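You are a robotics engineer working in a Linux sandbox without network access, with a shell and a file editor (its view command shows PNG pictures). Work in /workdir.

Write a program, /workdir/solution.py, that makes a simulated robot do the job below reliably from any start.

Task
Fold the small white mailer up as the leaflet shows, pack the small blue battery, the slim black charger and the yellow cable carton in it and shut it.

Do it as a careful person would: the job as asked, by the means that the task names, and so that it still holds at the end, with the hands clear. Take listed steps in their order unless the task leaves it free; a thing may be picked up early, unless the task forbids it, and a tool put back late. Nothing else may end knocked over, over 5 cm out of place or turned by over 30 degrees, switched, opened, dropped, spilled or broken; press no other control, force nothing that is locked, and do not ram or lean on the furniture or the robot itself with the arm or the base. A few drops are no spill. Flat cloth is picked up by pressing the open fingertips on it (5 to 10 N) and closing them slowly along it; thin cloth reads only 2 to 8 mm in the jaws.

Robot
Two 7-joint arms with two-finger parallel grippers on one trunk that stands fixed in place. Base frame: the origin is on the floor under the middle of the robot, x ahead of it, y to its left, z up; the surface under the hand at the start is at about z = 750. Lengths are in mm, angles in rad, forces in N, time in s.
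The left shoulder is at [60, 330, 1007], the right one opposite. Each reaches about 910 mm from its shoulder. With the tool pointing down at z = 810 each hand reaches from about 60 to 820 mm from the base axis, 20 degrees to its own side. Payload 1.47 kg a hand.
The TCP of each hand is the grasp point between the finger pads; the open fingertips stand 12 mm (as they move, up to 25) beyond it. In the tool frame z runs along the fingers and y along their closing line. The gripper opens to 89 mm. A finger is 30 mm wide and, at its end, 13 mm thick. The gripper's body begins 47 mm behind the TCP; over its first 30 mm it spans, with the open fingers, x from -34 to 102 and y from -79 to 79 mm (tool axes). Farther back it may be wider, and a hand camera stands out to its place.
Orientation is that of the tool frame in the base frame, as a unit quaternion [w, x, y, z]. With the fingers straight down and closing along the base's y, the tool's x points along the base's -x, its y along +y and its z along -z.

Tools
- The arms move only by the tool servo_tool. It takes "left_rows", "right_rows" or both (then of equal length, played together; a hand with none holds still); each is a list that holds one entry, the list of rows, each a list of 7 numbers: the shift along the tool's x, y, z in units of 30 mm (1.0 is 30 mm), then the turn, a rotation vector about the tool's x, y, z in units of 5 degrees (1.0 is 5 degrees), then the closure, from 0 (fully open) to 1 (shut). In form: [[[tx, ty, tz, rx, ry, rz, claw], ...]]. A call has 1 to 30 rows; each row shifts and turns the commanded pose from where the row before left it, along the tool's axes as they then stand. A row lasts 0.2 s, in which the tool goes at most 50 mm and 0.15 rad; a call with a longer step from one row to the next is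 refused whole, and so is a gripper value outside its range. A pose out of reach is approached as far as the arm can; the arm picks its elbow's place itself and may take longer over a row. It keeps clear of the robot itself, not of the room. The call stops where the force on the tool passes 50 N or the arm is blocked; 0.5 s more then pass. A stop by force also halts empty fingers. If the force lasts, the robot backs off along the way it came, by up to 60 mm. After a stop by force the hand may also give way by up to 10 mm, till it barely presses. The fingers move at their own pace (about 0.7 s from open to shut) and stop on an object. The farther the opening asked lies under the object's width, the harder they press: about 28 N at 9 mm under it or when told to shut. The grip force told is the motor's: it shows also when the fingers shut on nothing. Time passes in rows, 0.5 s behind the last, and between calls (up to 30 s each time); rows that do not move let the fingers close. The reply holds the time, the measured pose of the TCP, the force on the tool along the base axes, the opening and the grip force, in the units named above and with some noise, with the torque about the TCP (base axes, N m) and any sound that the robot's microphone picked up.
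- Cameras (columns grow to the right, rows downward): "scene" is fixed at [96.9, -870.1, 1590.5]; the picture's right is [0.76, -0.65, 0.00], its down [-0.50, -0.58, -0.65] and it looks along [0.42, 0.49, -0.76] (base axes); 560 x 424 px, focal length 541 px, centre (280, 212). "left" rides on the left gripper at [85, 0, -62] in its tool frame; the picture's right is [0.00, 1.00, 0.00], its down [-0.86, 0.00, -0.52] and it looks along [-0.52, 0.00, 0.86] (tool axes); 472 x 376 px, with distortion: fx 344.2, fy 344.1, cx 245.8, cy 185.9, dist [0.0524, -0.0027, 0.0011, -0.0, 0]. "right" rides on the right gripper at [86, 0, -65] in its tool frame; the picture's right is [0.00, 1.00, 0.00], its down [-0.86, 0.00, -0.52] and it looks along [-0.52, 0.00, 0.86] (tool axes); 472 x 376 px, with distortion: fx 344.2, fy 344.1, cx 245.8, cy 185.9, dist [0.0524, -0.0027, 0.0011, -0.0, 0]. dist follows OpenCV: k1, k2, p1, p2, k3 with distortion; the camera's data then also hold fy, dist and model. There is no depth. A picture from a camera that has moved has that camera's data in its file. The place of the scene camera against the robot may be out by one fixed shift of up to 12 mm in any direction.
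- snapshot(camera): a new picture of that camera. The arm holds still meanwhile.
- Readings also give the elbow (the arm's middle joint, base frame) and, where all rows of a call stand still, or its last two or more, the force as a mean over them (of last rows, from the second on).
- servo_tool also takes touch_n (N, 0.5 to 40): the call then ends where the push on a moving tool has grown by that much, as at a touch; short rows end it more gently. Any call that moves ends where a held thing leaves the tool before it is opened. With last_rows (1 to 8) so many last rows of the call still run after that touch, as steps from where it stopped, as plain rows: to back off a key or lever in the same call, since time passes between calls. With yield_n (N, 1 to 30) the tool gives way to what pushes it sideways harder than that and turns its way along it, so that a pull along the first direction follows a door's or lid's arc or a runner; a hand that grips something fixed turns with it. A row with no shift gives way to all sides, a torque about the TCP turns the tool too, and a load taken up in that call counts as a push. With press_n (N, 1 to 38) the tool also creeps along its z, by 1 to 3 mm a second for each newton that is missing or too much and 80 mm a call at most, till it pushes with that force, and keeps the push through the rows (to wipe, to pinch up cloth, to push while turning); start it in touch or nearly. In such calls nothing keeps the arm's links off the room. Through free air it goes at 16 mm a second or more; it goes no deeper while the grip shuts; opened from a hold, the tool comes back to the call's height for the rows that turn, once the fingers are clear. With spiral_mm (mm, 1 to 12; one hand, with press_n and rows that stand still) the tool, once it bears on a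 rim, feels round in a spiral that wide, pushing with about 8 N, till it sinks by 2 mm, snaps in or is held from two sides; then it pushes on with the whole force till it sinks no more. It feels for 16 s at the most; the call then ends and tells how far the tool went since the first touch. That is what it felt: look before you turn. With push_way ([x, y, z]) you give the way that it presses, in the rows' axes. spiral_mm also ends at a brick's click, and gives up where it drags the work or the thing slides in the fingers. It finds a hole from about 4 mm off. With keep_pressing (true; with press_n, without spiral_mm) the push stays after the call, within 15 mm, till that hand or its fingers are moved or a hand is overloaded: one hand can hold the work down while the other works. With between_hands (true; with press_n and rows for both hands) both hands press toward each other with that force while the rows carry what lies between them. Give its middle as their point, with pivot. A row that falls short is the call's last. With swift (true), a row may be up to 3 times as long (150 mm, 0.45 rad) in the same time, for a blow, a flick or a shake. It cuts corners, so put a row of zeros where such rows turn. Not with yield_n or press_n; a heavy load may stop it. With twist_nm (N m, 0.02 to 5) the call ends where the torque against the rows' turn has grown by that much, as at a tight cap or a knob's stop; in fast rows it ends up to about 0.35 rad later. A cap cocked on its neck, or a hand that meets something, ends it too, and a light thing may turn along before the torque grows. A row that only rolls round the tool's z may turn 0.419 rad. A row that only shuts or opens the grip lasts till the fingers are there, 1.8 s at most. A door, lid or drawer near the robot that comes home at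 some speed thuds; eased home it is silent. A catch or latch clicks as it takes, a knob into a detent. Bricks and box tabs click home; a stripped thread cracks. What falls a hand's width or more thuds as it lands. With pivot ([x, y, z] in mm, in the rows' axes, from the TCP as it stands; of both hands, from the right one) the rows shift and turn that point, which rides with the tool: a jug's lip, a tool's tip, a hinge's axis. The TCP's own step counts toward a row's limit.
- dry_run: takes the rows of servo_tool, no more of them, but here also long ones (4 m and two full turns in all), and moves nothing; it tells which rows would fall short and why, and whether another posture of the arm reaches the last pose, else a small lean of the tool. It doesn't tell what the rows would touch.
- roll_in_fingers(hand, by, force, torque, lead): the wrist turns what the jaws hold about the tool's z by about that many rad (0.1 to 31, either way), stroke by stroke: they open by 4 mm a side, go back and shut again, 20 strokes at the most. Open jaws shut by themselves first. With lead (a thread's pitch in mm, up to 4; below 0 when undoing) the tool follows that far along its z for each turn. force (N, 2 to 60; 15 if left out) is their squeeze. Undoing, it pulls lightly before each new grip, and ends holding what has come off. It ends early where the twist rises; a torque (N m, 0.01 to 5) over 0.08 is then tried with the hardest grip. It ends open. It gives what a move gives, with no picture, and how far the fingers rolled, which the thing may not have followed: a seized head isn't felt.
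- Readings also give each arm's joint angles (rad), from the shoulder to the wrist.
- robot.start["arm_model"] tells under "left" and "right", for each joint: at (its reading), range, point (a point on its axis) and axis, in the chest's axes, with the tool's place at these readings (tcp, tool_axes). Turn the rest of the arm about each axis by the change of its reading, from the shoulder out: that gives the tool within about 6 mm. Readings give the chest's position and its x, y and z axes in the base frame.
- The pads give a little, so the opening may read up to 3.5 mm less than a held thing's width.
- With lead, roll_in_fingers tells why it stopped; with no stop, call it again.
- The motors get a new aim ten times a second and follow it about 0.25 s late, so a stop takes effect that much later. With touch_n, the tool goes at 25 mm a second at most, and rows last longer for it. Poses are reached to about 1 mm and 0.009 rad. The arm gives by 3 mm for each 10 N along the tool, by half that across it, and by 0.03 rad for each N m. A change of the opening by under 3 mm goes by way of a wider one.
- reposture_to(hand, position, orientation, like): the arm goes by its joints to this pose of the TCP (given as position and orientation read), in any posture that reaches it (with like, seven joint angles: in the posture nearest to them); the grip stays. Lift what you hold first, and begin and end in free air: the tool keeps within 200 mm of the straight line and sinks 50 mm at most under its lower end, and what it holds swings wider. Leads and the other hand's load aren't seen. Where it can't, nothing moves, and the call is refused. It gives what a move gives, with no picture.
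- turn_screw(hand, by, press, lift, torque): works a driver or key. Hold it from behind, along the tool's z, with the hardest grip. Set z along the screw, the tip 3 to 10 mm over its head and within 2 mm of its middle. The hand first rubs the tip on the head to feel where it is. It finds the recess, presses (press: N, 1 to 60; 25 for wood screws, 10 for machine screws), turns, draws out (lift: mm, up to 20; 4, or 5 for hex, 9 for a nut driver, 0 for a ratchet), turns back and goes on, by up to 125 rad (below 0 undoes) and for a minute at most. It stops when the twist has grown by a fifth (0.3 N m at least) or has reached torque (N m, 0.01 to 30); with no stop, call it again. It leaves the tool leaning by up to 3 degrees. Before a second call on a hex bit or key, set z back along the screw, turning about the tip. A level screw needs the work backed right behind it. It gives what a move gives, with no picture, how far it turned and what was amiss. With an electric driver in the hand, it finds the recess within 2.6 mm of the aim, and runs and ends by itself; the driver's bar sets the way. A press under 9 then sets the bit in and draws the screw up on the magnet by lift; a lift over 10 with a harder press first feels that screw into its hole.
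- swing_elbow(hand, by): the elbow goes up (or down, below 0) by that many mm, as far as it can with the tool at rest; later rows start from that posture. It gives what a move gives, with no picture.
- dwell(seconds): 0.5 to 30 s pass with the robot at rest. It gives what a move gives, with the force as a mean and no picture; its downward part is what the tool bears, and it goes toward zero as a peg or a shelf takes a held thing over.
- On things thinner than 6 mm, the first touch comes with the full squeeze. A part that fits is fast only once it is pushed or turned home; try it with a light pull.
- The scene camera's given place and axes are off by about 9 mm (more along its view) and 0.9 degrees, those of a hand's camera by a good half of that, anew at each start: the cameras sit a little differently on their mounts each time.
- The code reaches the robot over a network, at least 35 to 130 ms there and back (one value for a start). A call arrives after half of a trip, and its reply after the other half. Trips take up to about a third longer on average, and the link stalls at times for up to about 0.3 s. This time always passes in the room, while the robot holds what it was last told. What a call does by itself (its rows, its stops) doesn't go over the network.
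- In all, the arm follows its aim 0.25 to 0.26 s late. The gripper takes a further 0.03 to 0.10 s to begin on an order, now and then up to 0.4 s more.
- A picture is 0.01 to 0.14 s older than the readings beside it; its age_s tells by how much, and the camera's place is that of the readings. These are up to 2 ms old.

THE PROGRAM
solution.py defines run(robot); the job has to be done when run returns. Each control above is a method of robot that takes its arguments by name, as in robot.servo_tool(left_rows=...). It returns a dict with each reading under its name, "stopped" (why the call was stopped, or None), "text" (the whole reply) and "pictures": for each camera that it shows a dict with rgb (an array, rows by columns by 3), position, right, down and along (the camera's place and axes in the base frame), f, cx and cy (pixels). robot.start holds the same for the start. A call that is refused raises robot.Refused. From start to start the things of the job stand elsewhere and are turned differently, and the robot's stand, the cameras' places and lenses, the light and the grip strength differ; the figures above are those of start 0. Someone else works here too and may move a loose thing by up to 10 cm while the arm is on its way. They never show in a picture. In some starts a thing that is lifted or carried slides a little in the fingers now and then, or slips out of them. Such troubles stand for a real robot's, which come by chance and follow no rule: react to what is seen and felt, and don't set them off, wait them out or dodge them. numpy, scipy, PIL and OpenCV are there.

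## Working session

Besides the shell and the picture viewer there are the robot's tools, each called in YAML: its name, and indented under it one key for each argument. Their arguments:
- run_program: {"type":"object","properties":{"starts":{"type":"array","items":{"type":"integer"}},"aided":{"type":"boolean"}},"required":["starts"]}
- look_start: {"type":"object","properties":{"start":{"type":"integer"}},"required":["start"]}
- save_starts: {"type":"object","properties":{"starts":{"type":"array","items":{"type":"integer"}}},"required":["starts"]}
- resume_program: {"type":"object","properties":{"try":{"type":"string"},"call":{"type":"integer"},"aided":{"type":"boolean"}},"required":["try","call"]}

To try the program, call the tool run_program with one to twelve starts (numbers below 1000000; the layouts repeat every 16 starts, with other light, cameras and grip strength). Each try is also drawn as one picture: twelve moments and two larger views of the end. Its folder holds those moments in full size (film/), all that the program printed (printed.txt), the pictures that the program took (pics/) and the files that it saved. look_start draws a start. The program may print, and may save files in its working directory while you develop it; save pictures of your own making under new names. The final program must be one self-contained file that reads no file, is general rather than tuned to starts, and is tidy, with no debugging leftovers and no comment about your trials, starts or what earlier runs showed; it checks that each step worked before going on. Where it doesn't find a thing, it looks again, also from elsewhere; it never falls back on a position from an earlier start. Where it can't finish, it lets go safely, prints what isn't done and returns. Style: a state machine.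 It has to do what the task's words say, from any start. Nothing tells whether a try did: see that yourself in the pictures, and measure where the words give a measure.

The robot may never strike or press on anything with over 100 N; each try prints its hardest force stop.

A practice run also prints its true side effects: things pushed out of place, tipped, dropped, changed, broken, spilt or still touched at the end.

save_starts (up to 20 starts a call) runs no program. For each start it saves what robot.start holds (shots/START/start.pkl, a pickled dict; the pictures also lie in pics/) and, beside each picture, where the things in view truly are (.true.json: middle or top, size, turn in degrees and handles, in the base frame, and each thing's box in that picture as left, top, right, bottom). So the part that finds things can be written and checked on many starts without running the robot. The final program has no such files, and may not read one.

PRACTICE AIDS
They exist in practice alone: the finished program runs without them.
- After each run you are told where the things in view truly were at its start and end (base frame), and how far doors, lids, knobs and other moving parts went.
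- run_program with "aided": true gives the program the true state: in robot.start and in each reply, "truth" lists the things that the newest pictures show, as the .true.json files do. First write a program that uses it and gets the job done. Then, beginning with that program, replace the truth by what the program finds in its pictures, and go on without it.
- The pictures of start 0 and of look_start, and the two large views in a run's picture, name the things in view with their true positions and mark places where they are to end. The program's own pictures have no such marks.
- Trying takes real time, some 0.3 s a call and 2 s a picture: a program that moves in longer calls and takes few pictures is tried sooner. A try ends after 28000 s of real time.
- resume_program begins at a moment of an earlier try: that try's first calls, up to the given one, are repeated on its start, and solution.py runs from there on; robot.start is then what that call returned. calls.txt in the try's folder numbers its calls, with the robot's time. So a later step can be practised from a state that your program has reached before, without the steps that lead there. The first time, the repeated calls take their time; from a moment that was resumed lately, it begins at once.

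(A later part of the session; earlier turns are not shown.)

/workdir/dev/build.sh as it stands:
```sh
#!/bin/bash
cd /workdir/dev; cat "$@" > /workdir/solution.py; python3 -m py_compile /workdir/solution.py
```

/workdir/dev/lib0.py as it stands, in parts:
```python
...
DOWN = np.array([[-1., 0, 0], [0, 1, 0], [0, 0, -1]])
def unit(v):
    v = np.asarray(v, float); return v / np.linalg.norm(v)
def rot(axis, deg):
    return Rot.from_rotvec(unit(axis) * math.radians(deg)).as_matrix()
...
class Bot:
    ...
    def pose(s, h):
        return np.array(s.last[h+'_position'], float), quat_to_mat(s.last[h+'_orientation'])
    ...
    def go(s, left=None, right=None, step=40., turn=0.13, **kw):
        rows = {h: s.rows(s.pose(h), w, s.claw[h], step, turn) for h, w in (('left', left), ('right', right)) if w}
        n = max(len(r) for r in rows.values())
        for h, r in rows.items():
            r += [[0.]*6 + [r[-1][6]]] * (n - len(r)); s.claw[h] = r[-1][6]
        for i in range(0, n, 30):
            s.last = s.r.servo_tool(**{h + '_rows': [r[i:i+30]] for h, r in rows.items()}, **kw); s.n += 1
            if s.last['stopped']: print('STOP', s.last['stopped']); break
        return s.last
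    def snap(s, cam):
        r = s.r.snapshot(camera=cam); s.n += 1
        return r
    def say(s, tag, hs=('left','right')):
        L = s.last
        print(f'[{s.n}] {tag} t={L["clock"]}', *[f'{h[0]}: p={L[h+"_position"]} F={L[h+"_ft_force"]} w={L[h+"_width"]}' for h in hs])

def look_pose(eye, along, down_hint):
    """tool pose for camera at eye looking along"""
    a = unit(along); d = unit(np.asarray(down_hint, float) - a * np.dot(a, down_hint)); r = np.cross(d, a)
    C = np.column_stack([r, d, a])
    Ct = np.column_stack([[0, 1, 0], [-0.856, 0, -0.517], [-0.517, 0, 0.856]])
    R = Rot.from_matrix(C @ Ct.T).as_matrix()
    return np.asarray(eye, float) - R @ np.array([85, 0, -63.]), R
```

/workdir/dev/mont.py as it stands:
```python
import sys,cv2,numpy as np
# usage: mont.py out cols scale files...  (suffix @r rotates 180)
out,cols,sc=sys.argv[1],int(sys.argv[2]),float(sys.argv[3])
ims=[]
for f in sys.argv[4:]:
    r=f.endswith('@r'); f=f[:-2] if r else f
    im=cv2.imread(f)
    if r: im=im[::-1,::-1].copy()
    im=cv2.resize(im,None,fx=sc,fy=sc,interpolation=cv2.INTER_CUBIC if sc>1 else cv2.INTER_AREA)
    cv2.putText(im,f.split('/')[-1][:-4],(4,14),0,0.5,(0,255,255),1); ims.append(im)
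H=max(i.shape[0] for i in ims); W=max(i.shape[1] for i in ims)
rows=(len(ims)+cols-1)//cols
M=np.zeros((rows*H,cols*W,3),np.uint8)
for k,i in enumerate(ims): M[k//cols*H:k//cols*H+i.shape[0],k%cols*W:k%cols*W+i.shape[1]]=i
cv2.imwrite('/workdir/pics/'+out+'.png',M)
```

View /workdir/pics/a.png

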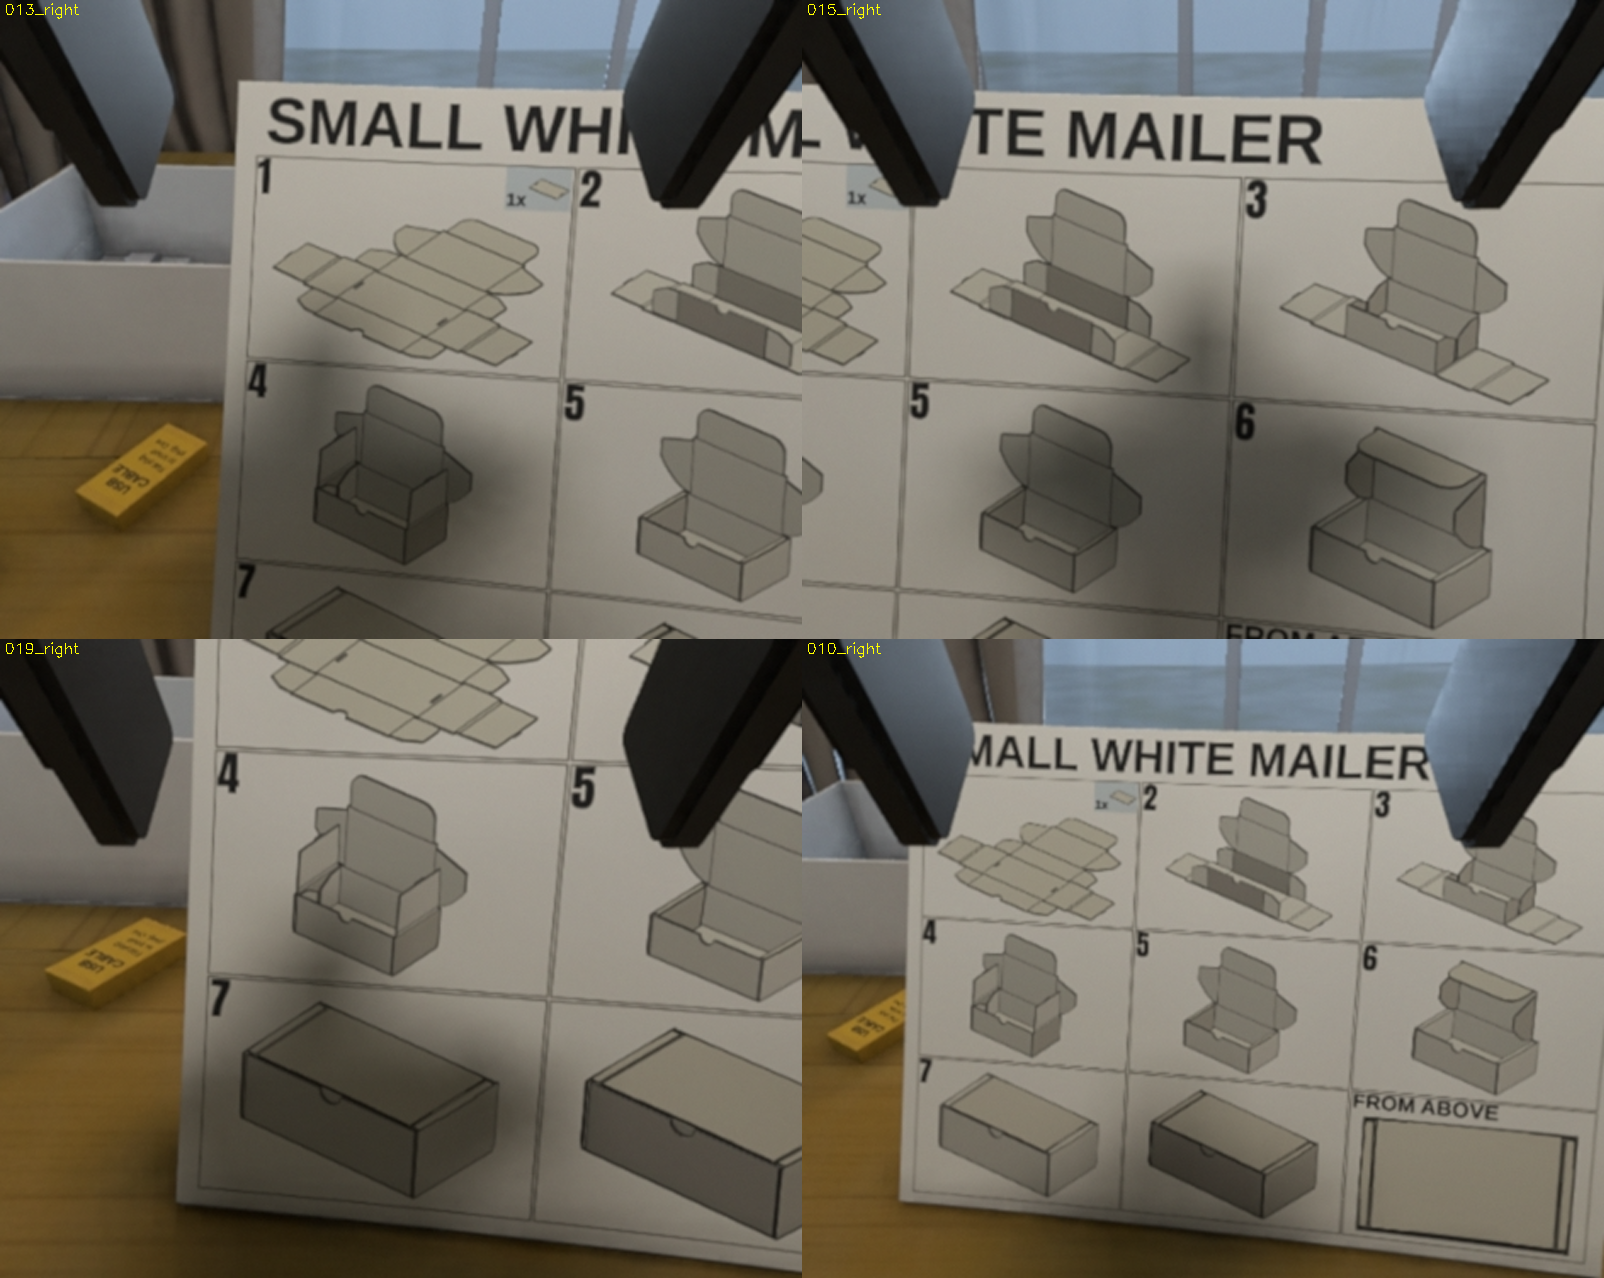

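View /workdir/pics/b.png

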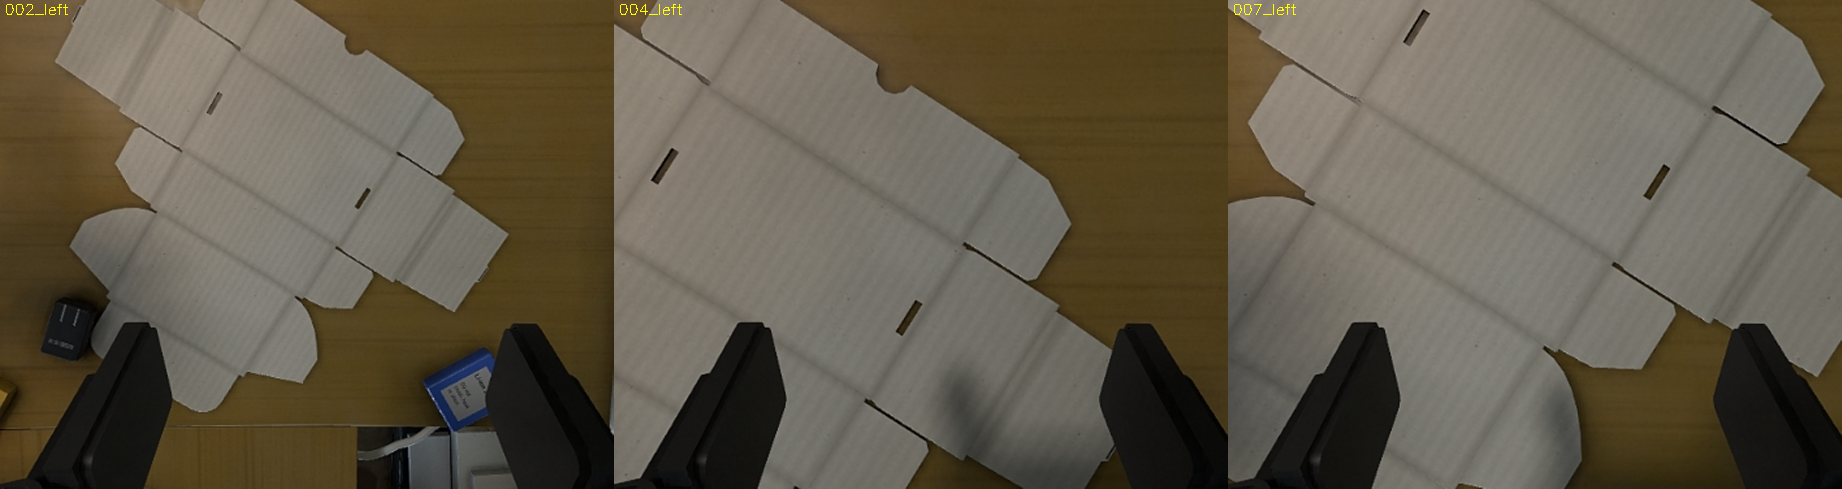

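```bash
cd /workdir/dev; cat > vis.py <<'E'
import json,cv2,numpy as np,glob
def load(path):
    c=json.load(open(path[:-4]+'.json')); c={k:(np.array(v,float) if isinstance(v,list) else v) for k,v in c.items()}
    c['rgb']=cv2.imread(path)[:,:,::-1].copy(); return c
def project(c,P):
    P=np.asarray(P,float); d=P-c['position']; z=d@c['along']; x=d@c['right']/z; y=d@c['down']/z
    if 'dist' in c:
        k1,k2,p1,p2,k3=c['dist']; r2=x*x+y*y; g=1+k1*r2+k2*r2*r2+k3*r2**3
        x,y=x*g+2*p1*x*y+p2*(r2+2*x*x),y*g+p1*(r2+2*y*y)+2*p2*x*y
    return np.stack([c['cx']+c['f']*x,c['cy']+c.get('fy',c['f'])*y],-1),z
def ortho(c,o,u,v,ur,vr,s):
    U,V=np.meshgrid(np.arange(ur[0],ur[1],1/s),np.arange(vr[1],vr[0],-1/s))
    P=np.asarray(o,float)+U[...,None]*np.asarray(u)+V[...,None]*np.asarray(v)
    q,z=project(c,P); q[z<1]=-10
    return cv2.remap(c['rgb'],q[...,0].astype('f4'),q[...,1].astype('f4'),cv2.INTER_CUBIC)
def grid(im,ur,vr,s,step=20):
    im=im.copy()
    for a in range(int(np.ceil(ur[0]/step))*step,ur[1],step):
        x=int((a-ur[0])*s); cv2.putText(im,str(a),(x-8,10),0,0.35,(255,255,0),1)
        for b in range(int(np.ceil(vr[0]/step))*step,vr[1],step):
            y=int((vr[1]-b)*s); im[max(y-1,0):y+1,max(x-1,0):x+1]=(255,0,0); cv2.putText(im,str(b),(0,y+3),0,0.35,(255,255,0),1)
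    return im
def save(n,im): cv2.imwrite('/workdir/pics/'+n+'.png',im[:,:,::-1])
E
python3 - <<'E'
from vis import *
a=np.radians(-122); u=np.array([np.cos(a),np.sin(a),0]); v=np.array([-u[1],u[0],0])
c=load('../runs/002_start0/pics/002_left.png')
ur,vr=(-240,240),(-130,290)
im=ortho(c,(433,-15,753),u,v,ur,vr,2.6)
im=np.clip(im*1.5,0,255).astype('u1')
save('a',grid(im,ur,vr,2.6))
E
```

```text
(no output)
```

View /workdir/pics/a.png

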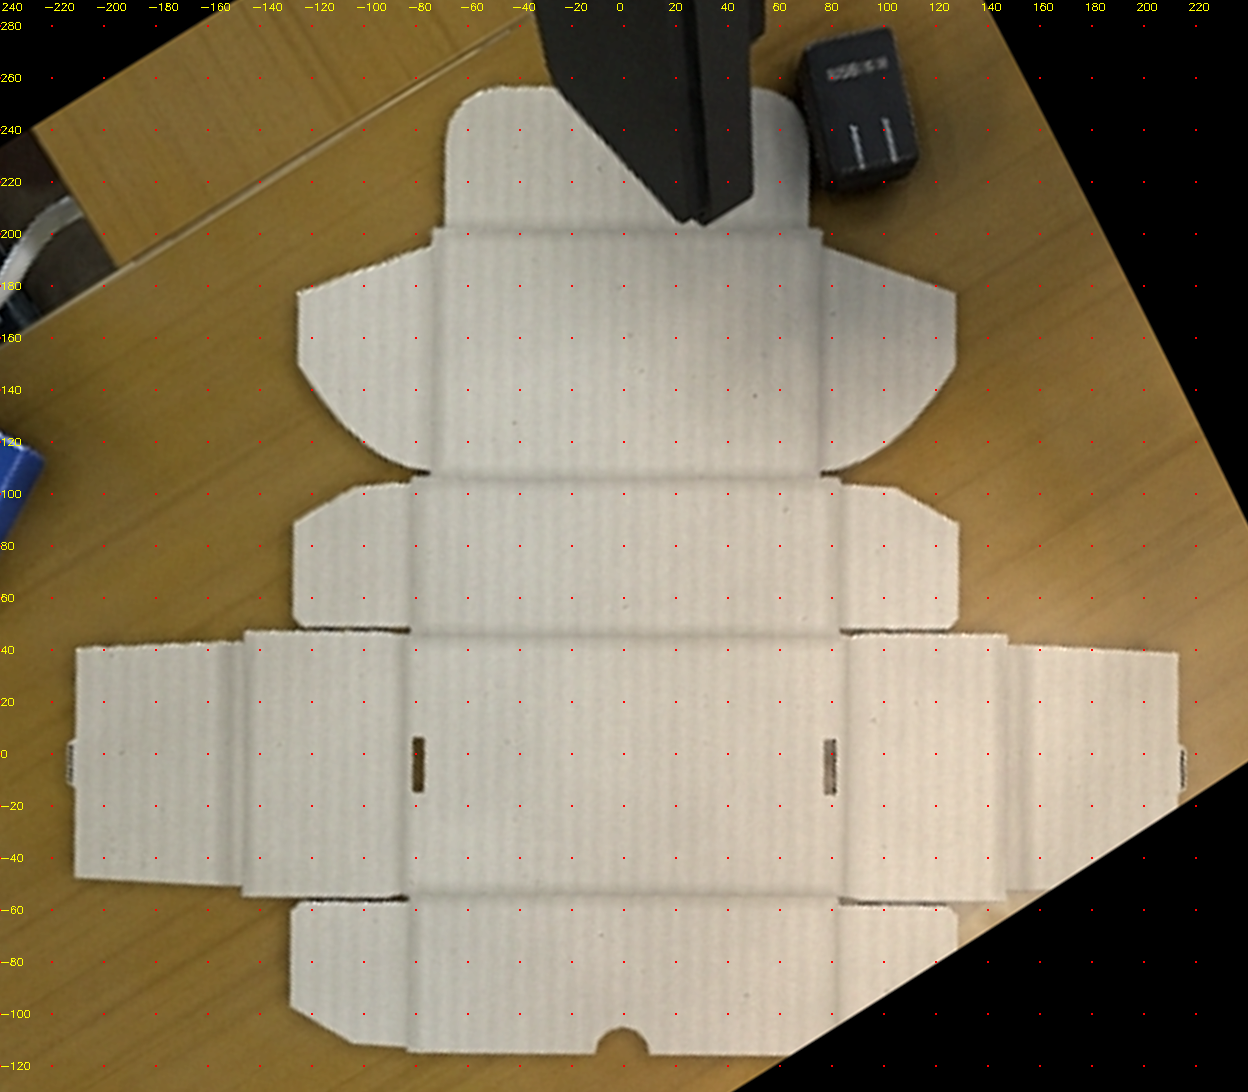

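```bash
cd /workdir/dev; python3 - <<'E'
import json,numpy as np,collections
D=collections.defaultdict(list)
for s in range(16):
    seen={}
    for c in ['scene','left','right']:
        for t in json.load(open(f'/workdir/shots/{s}/pics/000_{c}.true.json'))['things']:
            seen[t['name']]=t
    m=seen['small white mailer']; a=np.radians(m['yaw']); u=np.array([np.cos(a),np.sin(a),0]); v=np.array([-u[1],u[0],0]); o=np.array(m['centre'])
    for n,t in seen.items():
        if 'pivot' in t:
            f=lambda p:[(p-o)@u,(p-o)@v,p[2]]
            D[n].append(f(np.array(t['pivot']))+f(np.array(t['centre']))+(f(np.array(t['handles'][0])) if 'handles' in t else [0,0,0]))
for n,v in D.items(): print(n[19:],len(v),np.round(np.mean(v,0),1))
E
python3 - <<'E'
import ast,numpy as np
for l in open('/workdir/runs/002_start0/printed.txt'):
    if l.startswith("{'name") : print(l[:200].strip()) if 'leaflet' not in l else None
E
cat /workdir/runs/002_start0/pics/002_left.json
```

```text
left front ear 14 [ -84.7  -84.   751.  -107.4  -81.7  751.  -124.2  -78.2  751.1]
left outer wall 14 [-8.820e+01 -4.000e-01  7.510e+02 -1.200e+02 -5.000e-01  7.511e+02
  0.000e+00  0.000e+00  0.000e+00]
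left wall top 14 [-1.513e+02 -5.000e-01  7.511e+02 -1.548e+02 -2.000e-01  7.511e+02
  0.000e+00  0.000e+00  0.000e+00]
left inner wall 14 [-1.580e+02 -4.000e-01  7.511e+02 -1.889e+02 -2.000e-01  7.511e+02
 -2.123e+02 -3.000e-01  7.511e+02]
front wall 11 [ 0.00e+00 -5.17e+01  7.51e+02 -1.00e-01 -8.29e+01  7.51e+02  0.00e+00
  0.00e+00  0.00e+00]
left back ear 14 [ -84.9   83.6  751.  -107.5   81.5  751.  -124.2   77.6  751. ]
back wall 13 [-0.00e+00  5.15e+01  7.51e+02 -1.00e-01  8.32e+01  7.51e+02  0.00e+00
  0.00e+00  0.00e+00]
left lid wing 12 [ -77.5  162.5  751.  -100.3  163.9  751.  -123.5  173.8  751. ]
right front ear 11 [ 84.8 -83.9 751.  107.6 -81.9 751.  124.4 -77.9 751. ]
right outer wall 10 [ 88.2   0.  751.  119.9  -0.  751.1   0.    0.    0. ]
lid 8 [-5.000e-01  1.144e+02  7.510e+02 -4.000e-01  1.644e+02  7.510e+02
  0.000e+00  0.000e+00  0.000e+00]
right inner wall 11 [ 1.581e+02 -0.000e+00  7.511e+02  1.888e+02 -1.000e-01  7.511e+02
  2.122e+02 -1.000e-01  7.511e+02]
right lid wing 5 [ 76.8 162.7 751.  100.2 164.5 751.  122.8 174.1 751. ]
tuck flap 5 [-6.000e-01  2.140e+02  7.510e+02 -8.000e-01  2.422e+02  7.510e+02
 -7.000e-01  2.623e+02  7.510e+02]
right wall top 11 [ 1.513e+02 -2.000e-01  7.511e+02  1.549e+02 -1.000e-01  7.511e+02
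  0.000e+00  0.000e+00  0.000e+00]
right back ear 6 [ 84.8  83.4 751.  107.5  81.4 751.  124.3  77.7 751. ]
ocket block 1 [-301.4  199.4  778.  -301.4  199.4  778.     0.     0.     0. ]
{'name': 'small white mailer', 'centre': [433.0, -15.0, 751.0], 'size': [176.0, 103.0, 3.0], 'yaw': -122.0, 'tilt': 0, 'foot_top_z': [750.0, 753.0]}
{'name': 'small blue battery', 'centre': [664.0, 162.0, 759.0], 'size': [55.0, 71.0, 19.0], 'yaw': 31.0, 'tilt': 0, 'foot_top_z': [750.0, 769.0]}
{'name': 'small white mailer inside', 'top': [436.0, -17.0, 753.0], 'size': [132.0, 76.0], 'yaw': -122.0}
{'name': 'slim black charger', 'centre': [604.0, -228.0, 758.0], 'size': [36.0, 56.0, 16.0], 'yaw': -109.0, 'tilt': 0, 'foot_top_z': [750.0, 766.0]}
{'name': 'yellow cable carton', 'centre': [686.0, -320.0, 758.0], 'size': [40.0, 75.0, 16.0], 'yaw': 59.0, 'tilt': 0, 'foot_top_z': [750.0, 766.0]}
{'name': 'small white mailer left front ear', 'centre': [420.0, 120.0, 751.0], 'handles': [[432.0, 132.0, 751.0]], 'moves': 'turns', 'axis': [0.85, -0.53, 0.0], 'pivot': [406.0, 102.0, 751.0], 'now':
{'name': 'small white mailer left outer wall', 'centre': [496.0, 87.0, 751.0], 'moves': 'turns', 'axis': [0.85, -0.53, 0.0], 'pivot': [479.0, 60.0, 751.0], 'now': -0.0, 'shut_open': [90.0, 0.0]}
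{'name': 'small white mailer left wall top', 'centre': [515.0, 117.0, 751.0], 'moves': 'turns', 'axis': [0.85, -0.53, 0.0], 'pivot': [513.0, 114.0, 751.0], 'now': -0.0, 'shut_open': [90.0, 0.0]}
{'name': 'small white mailer left inner wall', 'centre': [533.0, 146.0, 751.0], 'handles': [[545.0, 165.0, 751.0]], 'moves': 'turns', 'axis': [0.85, -0.53, 0.0], 'pivot': [516.0, 120.0, 751.0], 'now':
{'name': 'small white mailer front wall', 'centre': [362.0, 29.0, 751.0], 'moves': 'turns', 'axis': [0.53, 0.85, 0.0], 'pivot': [389.0, 13.0, 751.0], 'now': 0.0, 'shut_open': [90.0, 0.0]}
{'name': 'small white mailer left back ear', 'centre': [559.0, 33.0, 751.0], 'handles': [[564.0, 50.0, 751.0]], 'moves': 'turns', 'axis': [0.85, -0.53, 0.0], 'pivot': [549.0, 13.0, 751.0], 'now': 0.0,
{'name': 'small white mailer back wall', 'centre': [503.0, -59.0, 751.0], 'moves': 'turns', 'axis': [-0.53, -0.85, 0.0], 'pivot': [476.0, -42.0, 751.0], 'now': -0.0, 'shut_open': [90.0, 0.0]}
{'name': 'small white mailer left lid wing', 'centre': [625.0, -17.0, 751.0], 'handles': [[645.0, -2.0, 751.0]], 'moves': 'turns', 'axis': [0.85, -0.53, 0.0], 'pivot': [611.0, -35.0, 751.0], 'now': 0.
{'name': 'small white mailer right front ear', 'centre': [306.0, -63.0, 751.0], 'handles': [[301.0, -79.0, 751.0]], 'moves': 'turns', 'axis': [-0.85, 0.53, 0.0], 'pivot': [317.0, -42.0, 751.0], 'now':
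{'name': 'small white mailer right outer wall', 'centre': [369.0, -116.0, 751.0], 'moves': 'turns', 'axis': [-0.85, 0.53, 0.0], 'pivot': [386.0, -89.0, 751.0], 'now': -0.0, 'shut_open': [90.0, 0.0]}
{'name': 'small white mailer lid', 'centre': [572.0, -102.0, 751.0], 'moves': 'turns', 'axis': [-0.53, -0.85, 0.0], 'pivot': [530.0, -75.0, 751.0], 'now': -0.0, 'shut_open': [90.0, 0.0]}
{"position": [459.0, 16.2, 1168.7], "right": [0.0012, 1.0, -0.0029], "down": [0.9918, -0.0008, 0.1274], "along": [0.1273, -0.0031, -0.9918], "f": 344.2, "cx": 245.8, "cy": 185.9, "fy": 344.1, "dist": [0.0524, -0.0027, 0.0011, -0.0, 0], "model": "radial", "age_s": 0.102}
```

View /workdir/runs/002_start0/film.png

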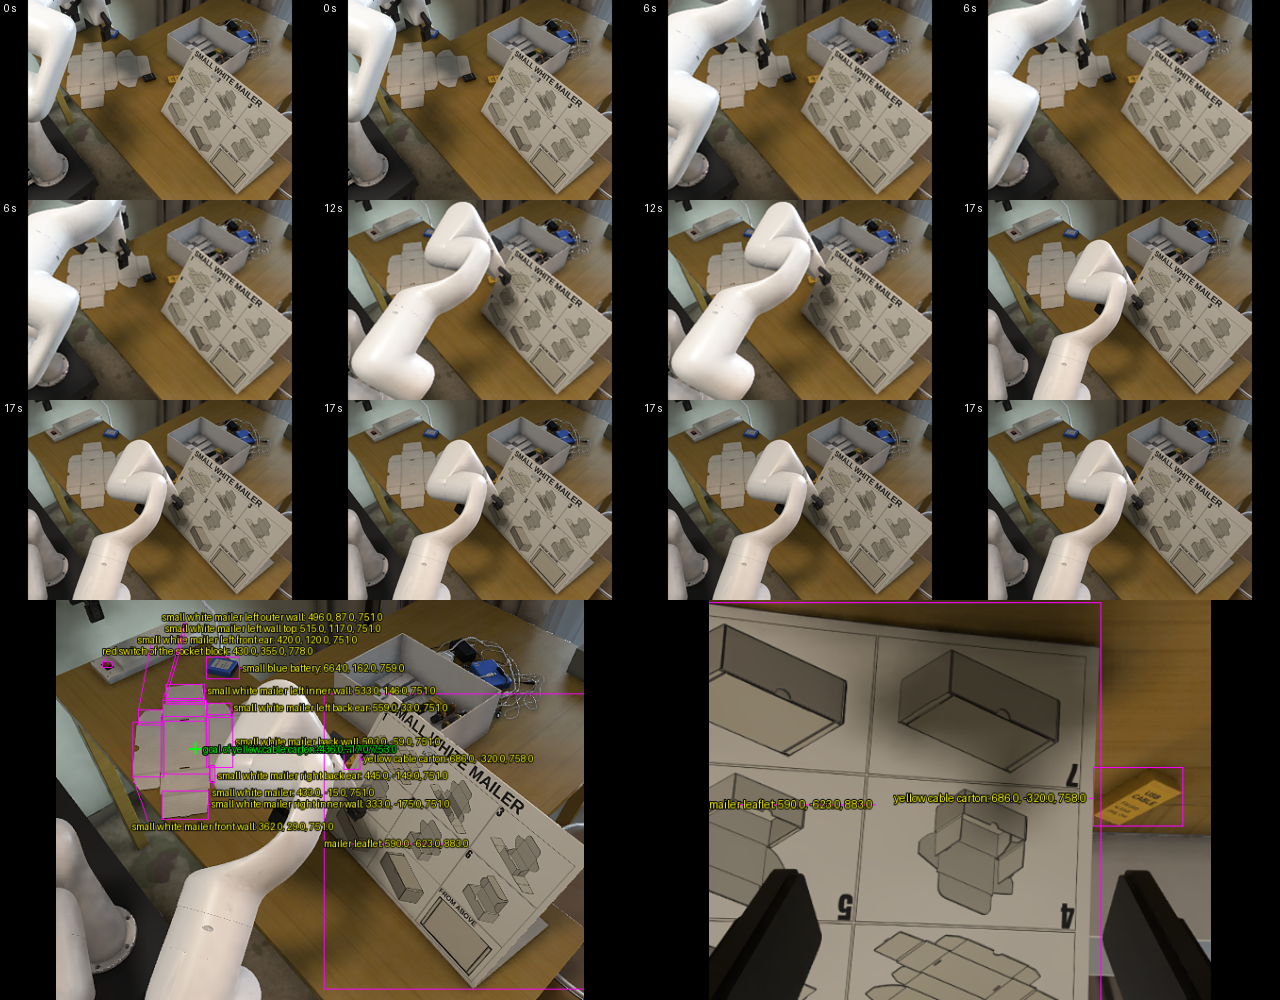

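```bash
cd /workdir/dev && python3 - <<'E'
s=open('lib0.py').read()
s=s.replace("""            if s.last['stopped']: print('STOP', s.last['stopped']); break
""","""            odd = [l for l in s.last['text'].split('\\n') if l.split(':')[0].replace('left_','').replace('right_','') not in ('clock','position','orientation','ft_force','torque','width','gripper_force','joint angles','elbow','chest position','chest axes') and 'allow a turn' not in l]
            if odd: print('   ODD', odd)
            if s.last['stopped']: print('   STOP', s.last['stopped']); break
""")
s+='''
def tool(z, xhint):
    z = unit(z); x = unit(np.asarray(xhint, float) - z * np.dot(z, xhint))
    return np.column_stack([x, np.cross(z, x), z])
def angles(r):
    return ' '.join(f"{''.join(w[0] for w in t['name'][19:].split())}={t['now']:.0f}" for t in r.get('truth', []) if 'now' in t and 'mailer' in t['name'])
def frame(r):
    for t in r['truth']:
        if t['name'] == 'small white mailer':
            return np.array([*t['centre'][:2], 750.]), rot((0,0,1), t['yaw'])
'''
open('lib0.py','w').write(s)
E
cat > e2.py <<'E'
def run(robot):
    b = Bot(robot)
    P=np.array([430,-150,950.])
    b.go(right=[(P, DOWN,1)], left=[((430,200,1000),DOWN)])
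    b.go(left=[look_pose((430,60,1000),(0,-1,-0.25),(0,0,1))]); b.say('a'); b.snap('left')
    b.go(right=[(P, DOWN,0.5,5)]);b.say('a'); b.snap('left')
    b.go(right=[(P, rot((0,0,1),-90)@DOWN,0.5)]);b.say('a'); b.snap('left')
    b.go(right=[(P, rot((0,0,1),-90)@DOWN,1,5)]);b.say('a'); b.snap('left')
    b.go(right=[(P, rot((0,0,1),-90)@DOWN,0,5)]);b.say('a'); b.snap('left')
    b.go(left=[((430,250,1000),DOWN)])
    P=np.array([430,-250,790.])
    for c in (0,0.25,0.5,0.75,1):
        b.go(right=[(P, DOWN,c,6)])
        b.go(right=[(P-(0,0,40), DOWN)],step=2,touch_n=3); b.say(f'touch {c}',['right'])
        b.go(right=[(*b.pose('right'),None,3)]); b.say('still',['right'])
    b.go(right=[(b.pose('right')[0]-(0,0,3),DOWN)]); b.say('3 down',['right'])
    b.go(right=[(*b.pose('right'),None,3)]); b.say('still',['right'])
    b.go(right=[(*b.pose('right'),None,3)]); b.say('still',['right'])
    b.go(right=[(b.pose('right')[0]+(0,0,1),DOWN)]); b.say('1 up',['right'])
    b.go(right=[(b.pose('right')[0]+(0,0,1),DOWN)]); b.say('1 up',['right'])
    b.go(right=[(b.pose('right')[0]+(0,0,1),DOWN)]); b.say('1 up',['right'])
    b.go(right=[(b.pose('right')[0]+(0,0,1),DOWN)]); b.say('1 up',['right'])
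    for ax in ((1,0,0),(0,1,0)):
      for a in (-45,-30,-15,15,30,45):
        R=rot(ax,a)@DOWN
        b.go(right=[(P, R,1)])
        b.go(right=[(P-(0,0,40), R)],step=2,touch_n=3); b.say(f'touch {ax} {a}',['right'])
        b.go(right=[(P, R,1)])
E
./build.sh lib0.py e2.py
```

```text
(no output)
```

run_program:
  starts: [8]

```text
start 8: the program ran to its end; ended at 113 s after 70 calls; force stops 0; side effects: none; picture: runs/003_start8/film.png
truly, at the start (base frame, mm): small white mailer middle [484.0, 35.0, 751.0], turned -89.0 degrees; small blue battery middle [651.0, 280.0, 759.0], turned -34.0 degrees; small white mailer inside top [488.0, 35.0, 753.0], turned -89.0 degrees; slim black charger middle [575.0, -246.0, 758.0], turned 107.0 degrees; yellow cable carton middle [587.0, -321.0, 758.0], turned -111.0 degrees; small white mailer left front ear middle [401.0, 141.0, 751.0], turned to -0.0 degrees (shut 90.0, open 0.0); small white mailer left outer wall middle [482.0, 155.0, 751.0], turned to -0.0 degrees (shut 90.0, open 0.0); small white mailer left wall top middle [482.0, 190.0, 751.0], turned to -0.0 degrees (shut 90.0, open 0.0); small white mailer left inner wall middle [481.0, 224.0, 751.0], turned to 0.0 degrees (shut 90.0, open 0.0); small white mailer front wall middle [401.0, 34.0, 751.0], turned to 0.0 degrees (shut 90.0, open 0.0); small white mailer left back ear middle [564.0, 143.0, 751.0], turned to 0.0 degrees (shut 90.0, open 0.0); small white mailer right inner wall middle [486.0, -154.0, 751.0], turned to 0.0 degrees (shut 90.0, open 0.0); small white mailer right wall top middle [485.0, -120.0, 751.0], turned to -0.0 degrees (shut 90.0, open 0.0); small white mailer back wall middle [567.0, 36.0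, 751.0], turned to -0.0 degrees (shut 90.0, open 0.0); small white mailer right front ear middle [403.0, -74.0, 751.0], turned to -0.0 degrees (shut 90.0, open 0.0); small white mailer right outer wall middle [485.0, -85.0, 751.0], turned to -0.0 degrees (shut 90.0, open 0.0)
truly, at the end (base frame, mm): small white mailer middle [484.0, 35.0, 751.0], turned -89.0 degrees; small blue battery middle [651.0, 280.0, 759.0], turned -34.0 degrees; small white mailer inside top [488.0, 35.0, 753.0], turned -89.0 degrees; slim black charger middle [575.0, -246.0, 758.0], turned 107.0 degrees; yellow cable carton middle [587.0, -321.0, 758.0], turned -111.0 degrees; small white mailer right inner wall middle [486.0, -154.0, 751.0], turned to 0.0 degrees (shut 90.0, open 0.0); small white mailer right wall top middle [485.0, -120.0, 751.0], turned to -0.0 degrees (shut 90.0, open 0.0); small white mailer right outer wall middle [485.0, -85.0, 751.0], turned to -0.0 degrees (shut 90.0, open 0.0); small white mailer right front ear middle [403.0, -74.0, 751.0], turned to -0.0 degrees (shut 90.0, open 0.0); small white mailer right back ear middle [566.0, -72.0, 751.0], turned to 0.0 degrees (shut 90.0, open 0.0); small white mailer left inner wall middle [481.0, 224.0, 751.0], turned to 0.0 degrees (shut 90.0, open 0.0); small white mailer left wall top middle [482.0, 190.0, 751.0], turned to -0.0 degrees (shut 90.0, open 0.0); small white mailer left outer wall middle [482.0, 155.0, 751.0], turned to -0.0 degrees (shut 90.0, open 0.0); small white mailer left front ear middle [401.0, 141.0, 751.0], turned to -0.0 degrees (shut 90.0, open 0.0); small white mailer front wall middle [401.0, 34.0, 751.0], turned to 0.0 degrees (shut 90.0, open 0.0); small white mailer left back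 ear middle [564.0, 143.0, 751.0], turned to 0.0 degrees (shut 90.0, open 0.0)
truly, parts that move: small white mailer left front ear turns from 90 (shut) to 0 (open) degrees: -0 at the start, -0 to -0 on the way, -0 at the end; small white mailer left outer wall turns from 90 (shut) to 0 (open) degrees: -0 at the start, -0 to -0 on the way, -0 at the end; small white mailer left wall top turns from 90 (shut) to 0 (open) degrees: -0 at the start, -0 to -0 on the way, -0 at the end; small white mailer left inner wall turns from 90 (shut) to 0 (open) degrees: 0 at the start, 0 to 0 on the way, 0 at the end; small white mailer front wall turns from 90 (shut) to 0 (open) degrees: 0 at the start, 0 to 0 on the way, 0 at the end; small white mailer left back ear turns from 90 (shut) to 0 (open) degrees: 0 at the start, 0 to 0 on the way, 0 at the end; small white mailer right inner wall turns from 90 (shut) to 0 (open) degrees: 0 at the start, 0 to 0 on the way, 0 at the end; small white mailer right wall top turns from 90 (shut) to 0 (open) degrees: -0 at the start, -0 to -0 on the way, -0 at the end
ged by as much as was asked; the commanded pose now lies on the row's line, as far along as the tool got"]
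   STOP stopped in row 7 (right hand): the force on the tool changed by as much as was asked; the commanded pose now lies on the row's line, as far along as the tool got
[54] touch (0, 1, 0) -45 t=90.5 r: p=[430.5, -249.8, 777.9] F=[-1.2, -0.6, 0.1] w=0.0
   ODD ["stopped in row 8 (right hand): the force on the tool changed by as much as was asked; the commanded pose now lies on the row's line, as far along as the tool got"]
   STOP stopped in row 8 (right hand): the force on the tool changed by as much as was asked; the commanded pose now lies on the row's line, as far along as the tool got
[57] touch (0, 1, 0) -30 t=95.4 r: p=[430.1, -249.7, 778.8] F=[0.3, 0.7, 0.8] w=0.0
   ODD ["stopped in row 9 (right hand): the force on the tool changed by as much as was asked; the commanded pose now lies on the row's line, as far along as the tool got"]
   STOP stopped in row 9 (right hand): the force on the tool changed by as much as was asked; the commanded pose now lies on the row's line, as far along as the tool got
[60] touch (0, 1, 0) -15 t=99.8 r: p=[429.7, -249.6, 777.3] F=[0.3, 0.5, 0.1] w=0.0
   ODD ["stopped in row 8 (right hand): the force on the tool changed by as much as was asked; the commanded pose now lies on the row's line, as far along as the tool got"]
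   STOP stopped in row 8 (right hand): the force on the tool changed by as much as was asked; the commanded pose now lies on the row's line, as far along as the tool got
[63] touch (0, 1, 0) 15 t=104.5 r: p=[430.1, -251.1, 777.5] F=[0.2, -0.3, 0.1] w=0.0
   ODD ["stopped in row 8 (right hand): the force on the tool changed by as much as was asked; the commanded pose now lies on the row's line, as far along as the tool got"]
   STOP stopped in row 8 (right hand): the force on the tool changed by as much as was asked; the commanded pose now lies on the row's line, as far along as the tool got
[66] touch (0, 1, 0) 30 t=108.6 r: p=[430.5, -249.6, 778.6] F=[0.2, 0.4, 1.1] w=0.0
   ODD ["stopped in row 8 (right hand): the force on the tool changed by as much as was asked; the commanded pose now lies on the row's line, as far along as the tool got"]
   STOP stopped in row 8 (right hand): the force on the tool changed by as much as was asked; the commanded pose now lies on the row's line, as far along as the tool got
[69] touch (0, 1, 0) 45 t=112.7 r: p=[430.0, -249.4, 777.7] F=[-0.5, 0.2, 0.8] w=0.0
```

```bash
cd /workdir/runs/003_start8; grep -v "^   " printed.txt | cut -c1-120; grep ODD printed.txt | sort | uniq -c | cut -c1-200 | head -5; python3 ../../dev/mont.py a 3 1.25 $(ls pics/*left.png | tail -5)
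```

```text
[2] a t=5.3 l: p=[432.2, -25.4, 1017.5] F=[-0.6, -0.1, 0.2] w=88.9 r: p=[431.7, -151.4, 948.9] F=[-0.4, 1.2, 0.5] w=0.0
[4] a t=7.4 l: p=[432.3, -25.4, 1017.5] F=[0.0, 0.2, -0.2] w=88.9 r: p=[427.8, -148.4, 950.4] F=[0.2, 0.6, -0.3] w=44.6
[6] a t=10.6 l: p=[432.3, -25.4, 1017.5] F=[-0.3, -0.8, 0.4] w=88.9 r: p=[430.2, -150.2, 950.7] F=[0.7, -0.2, -0.1] w=44
[8] a t=12.3 l: p=[432.3, -25.4, 1017.5] F=[0.1, -0.9, -0.1] w=88.9 r: p=[430.6, -150.9, 950.8] F=[-0.4, 0.4, 0.7] w=0.0
[10] a t=14.0 l: p=[432.3, -25.4, 1017.5] F=[-0.2, 0.7, 0.2] w=88.9 r: p=[431.1, -149.4, 949.7] F=[-0.1, -0.4, 0.1] w=88
[14] touch 0 t=24.9 r: p=[428.7, -249.1, 762.1] F=[-0.8, -0.8, 1.3] w=88.6
[15] still t=26.1 r: p=[428.8, -249.0, 762.1] F=[0.4, 0.5, -0.2] w=88.6
[17] touch 0.25 t=31.0 r: p=[431.3, -251.1, 769.6] F=[0.3, 0.0, -0.4] w=67.0
[18] still t=32.2 r: p=[431.3, -251.0, 769.7] F=[0.0, -0.7, -0.3] w=67.0
[20] touch 0.5 t=36.6 r: p=[430.2, -249.9, 773.8] F=[-0.4, 0.0, -0.5] w=44.1
[21] still t=37.8 r: p=[430.3, -249.8, 773.8] F=[-0.2, 0.0, 1.9] w=44.1
[23] touch 0.75 t=42.1 r: p=[429.6, -249.5, 775.4] F=[-0.3, -0.1, 1.3] w=21.9
[24] still t=43.3 r: p=[429.5, -249.6, 775.4] F=[-0.2, 0.3, 0.2] w=21.9
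[26] touch 1 t=47.6 r: p=[429.6, -249.6, 774.4] F=[-1.6, -0.2, -0.7] w=0.0
[27] still t=48.8 r: p=[429.6, -249.6, 774.4] F=[1.1, 0.0, -0.1] w=0.0
[28] 3 down t=49.5 r: p=[429.7, -249.5, 774.3] F=[-2.0, 1.2, 6.6] w=0.0
[29] still t=50.7 r: p=[429.7, -249.5, 774.3] F=[-0.4, -0.8, 7.1] w=0.0
[30] still t=51.9 r: p=[429.7, -249.5, 774.3] F=[-1.5, 0.8, 6.9] w=0.0
[31] 1 up t=52.7 r: p=[429.7, -249.5, 774.3] F=[-1.2, 0.1, 5.2] w=0.0
[32] 1 up t=53.5 r: p=[429.9, -249.7, 774.4] F=[-0.6, 0.3, 2.9] w=0.0
[33] 1 up t=54.2 r: p=[430.0, -250.9, 774.5] F=[0.5, 0.2, -0.8] w=0.0
[34] 1 up t=55.0 r: p=[429.4, -250.0, 775.4] F=[0.3, 0.9, -0.9] w=0.0
[36] touch (1, 0, 0) -45 t=59.7 r: p=[431.3, -249.9, 773.3] F=[-0.4, -0.2, 1.1] w=0.0
[39] touch (1, 0, 0) -30 t=64.2 r: p=[429.3, -249.9, 775.2] F=[-0.1, 0.8, 0.0] w=0.0
[42] touch (1, 0, 0) -15 t=68.8 r: p=[430.1, -249.2, 775.3] F=[-1.1, -0.8, 0.1] w=0.0
[45] touch (1, 0, 0) 15 t=75.3 r: p=[429.7, -250.6, 775.6] F=[-0.1, -0.8, 0.1] w=0.0
[48] touch (1, 0, 0) 30 t=79.8 r: p=[430.7, -249.6, 775.1] F=[0.5, -0.3, -0.1] w=0.0
[51] touch (1, 0, 0) 45 t=84.5 r: p=[428.9, -251.0, 773.3] F=[1.0, 0.2, -0.8] w=0.0
[54] touch (0, 1, 0) -45 t=90.5 r: p=[430.5, -249.8, 777.9] F=[-1.2, -0.6, 0.1] w=0.0
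[57] touch (0, 1, 0) -30 t=95.4 r: p=[430.1, -249.7, 778.8] F=[0.3, 0.7, 0.8] w=0.0
[60] touch (0, 1, 0) -15 t=99.8 r: p=[429.7, -249.6, 777.3] F=[0.3, 0.5, 0.1] w=0.0
[63] touch (0, 1, 0) 15 t=104.5 r: p=[430.1, -251.1, 777.5] F=[0.2, -0.3, 0.1] w=0.0
[66] touch (0, 1, 0) 30 t=108.6 r: p=[430.5, -249.6, 778.6] F=[0.2, 0.4, 1.1] w=0.0
[69] touch (0, 1, 0) 45 t=112.7 r: p=[430.0, -249.4, 777.7] F=[-0.5, 0.2, 0.8] w=0.0
      5    ODD ["stopped in row 10 (right hand): the force on the tool changed by as much as was asked; the commanded pose now lies on the row's line, as far along as the tool got"]
      2    ODD ["stopped in row 11 (right hand): the force on the tool changed by as much as was asked; the commanded pose now lies on the row's line, as far along as the tool got"]
      1    ODD ["stopped in row 13 (right hand): the force on the tool changed by as much as was asked; the commanded pose now lies on the row's line, as far along as the tool got"]
      1    ODD ["stopped in row 16 (right hand): the force on the tool changed by as much as was asked; the commanded pose now lies on the row's line, as far along as the tool got"]
      1    ODD ["stopped in row 7 (right hand): the force on the tool changed by as much as was asked; the commanded pose now lies on the row's line, as far along as the tool got"]
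```

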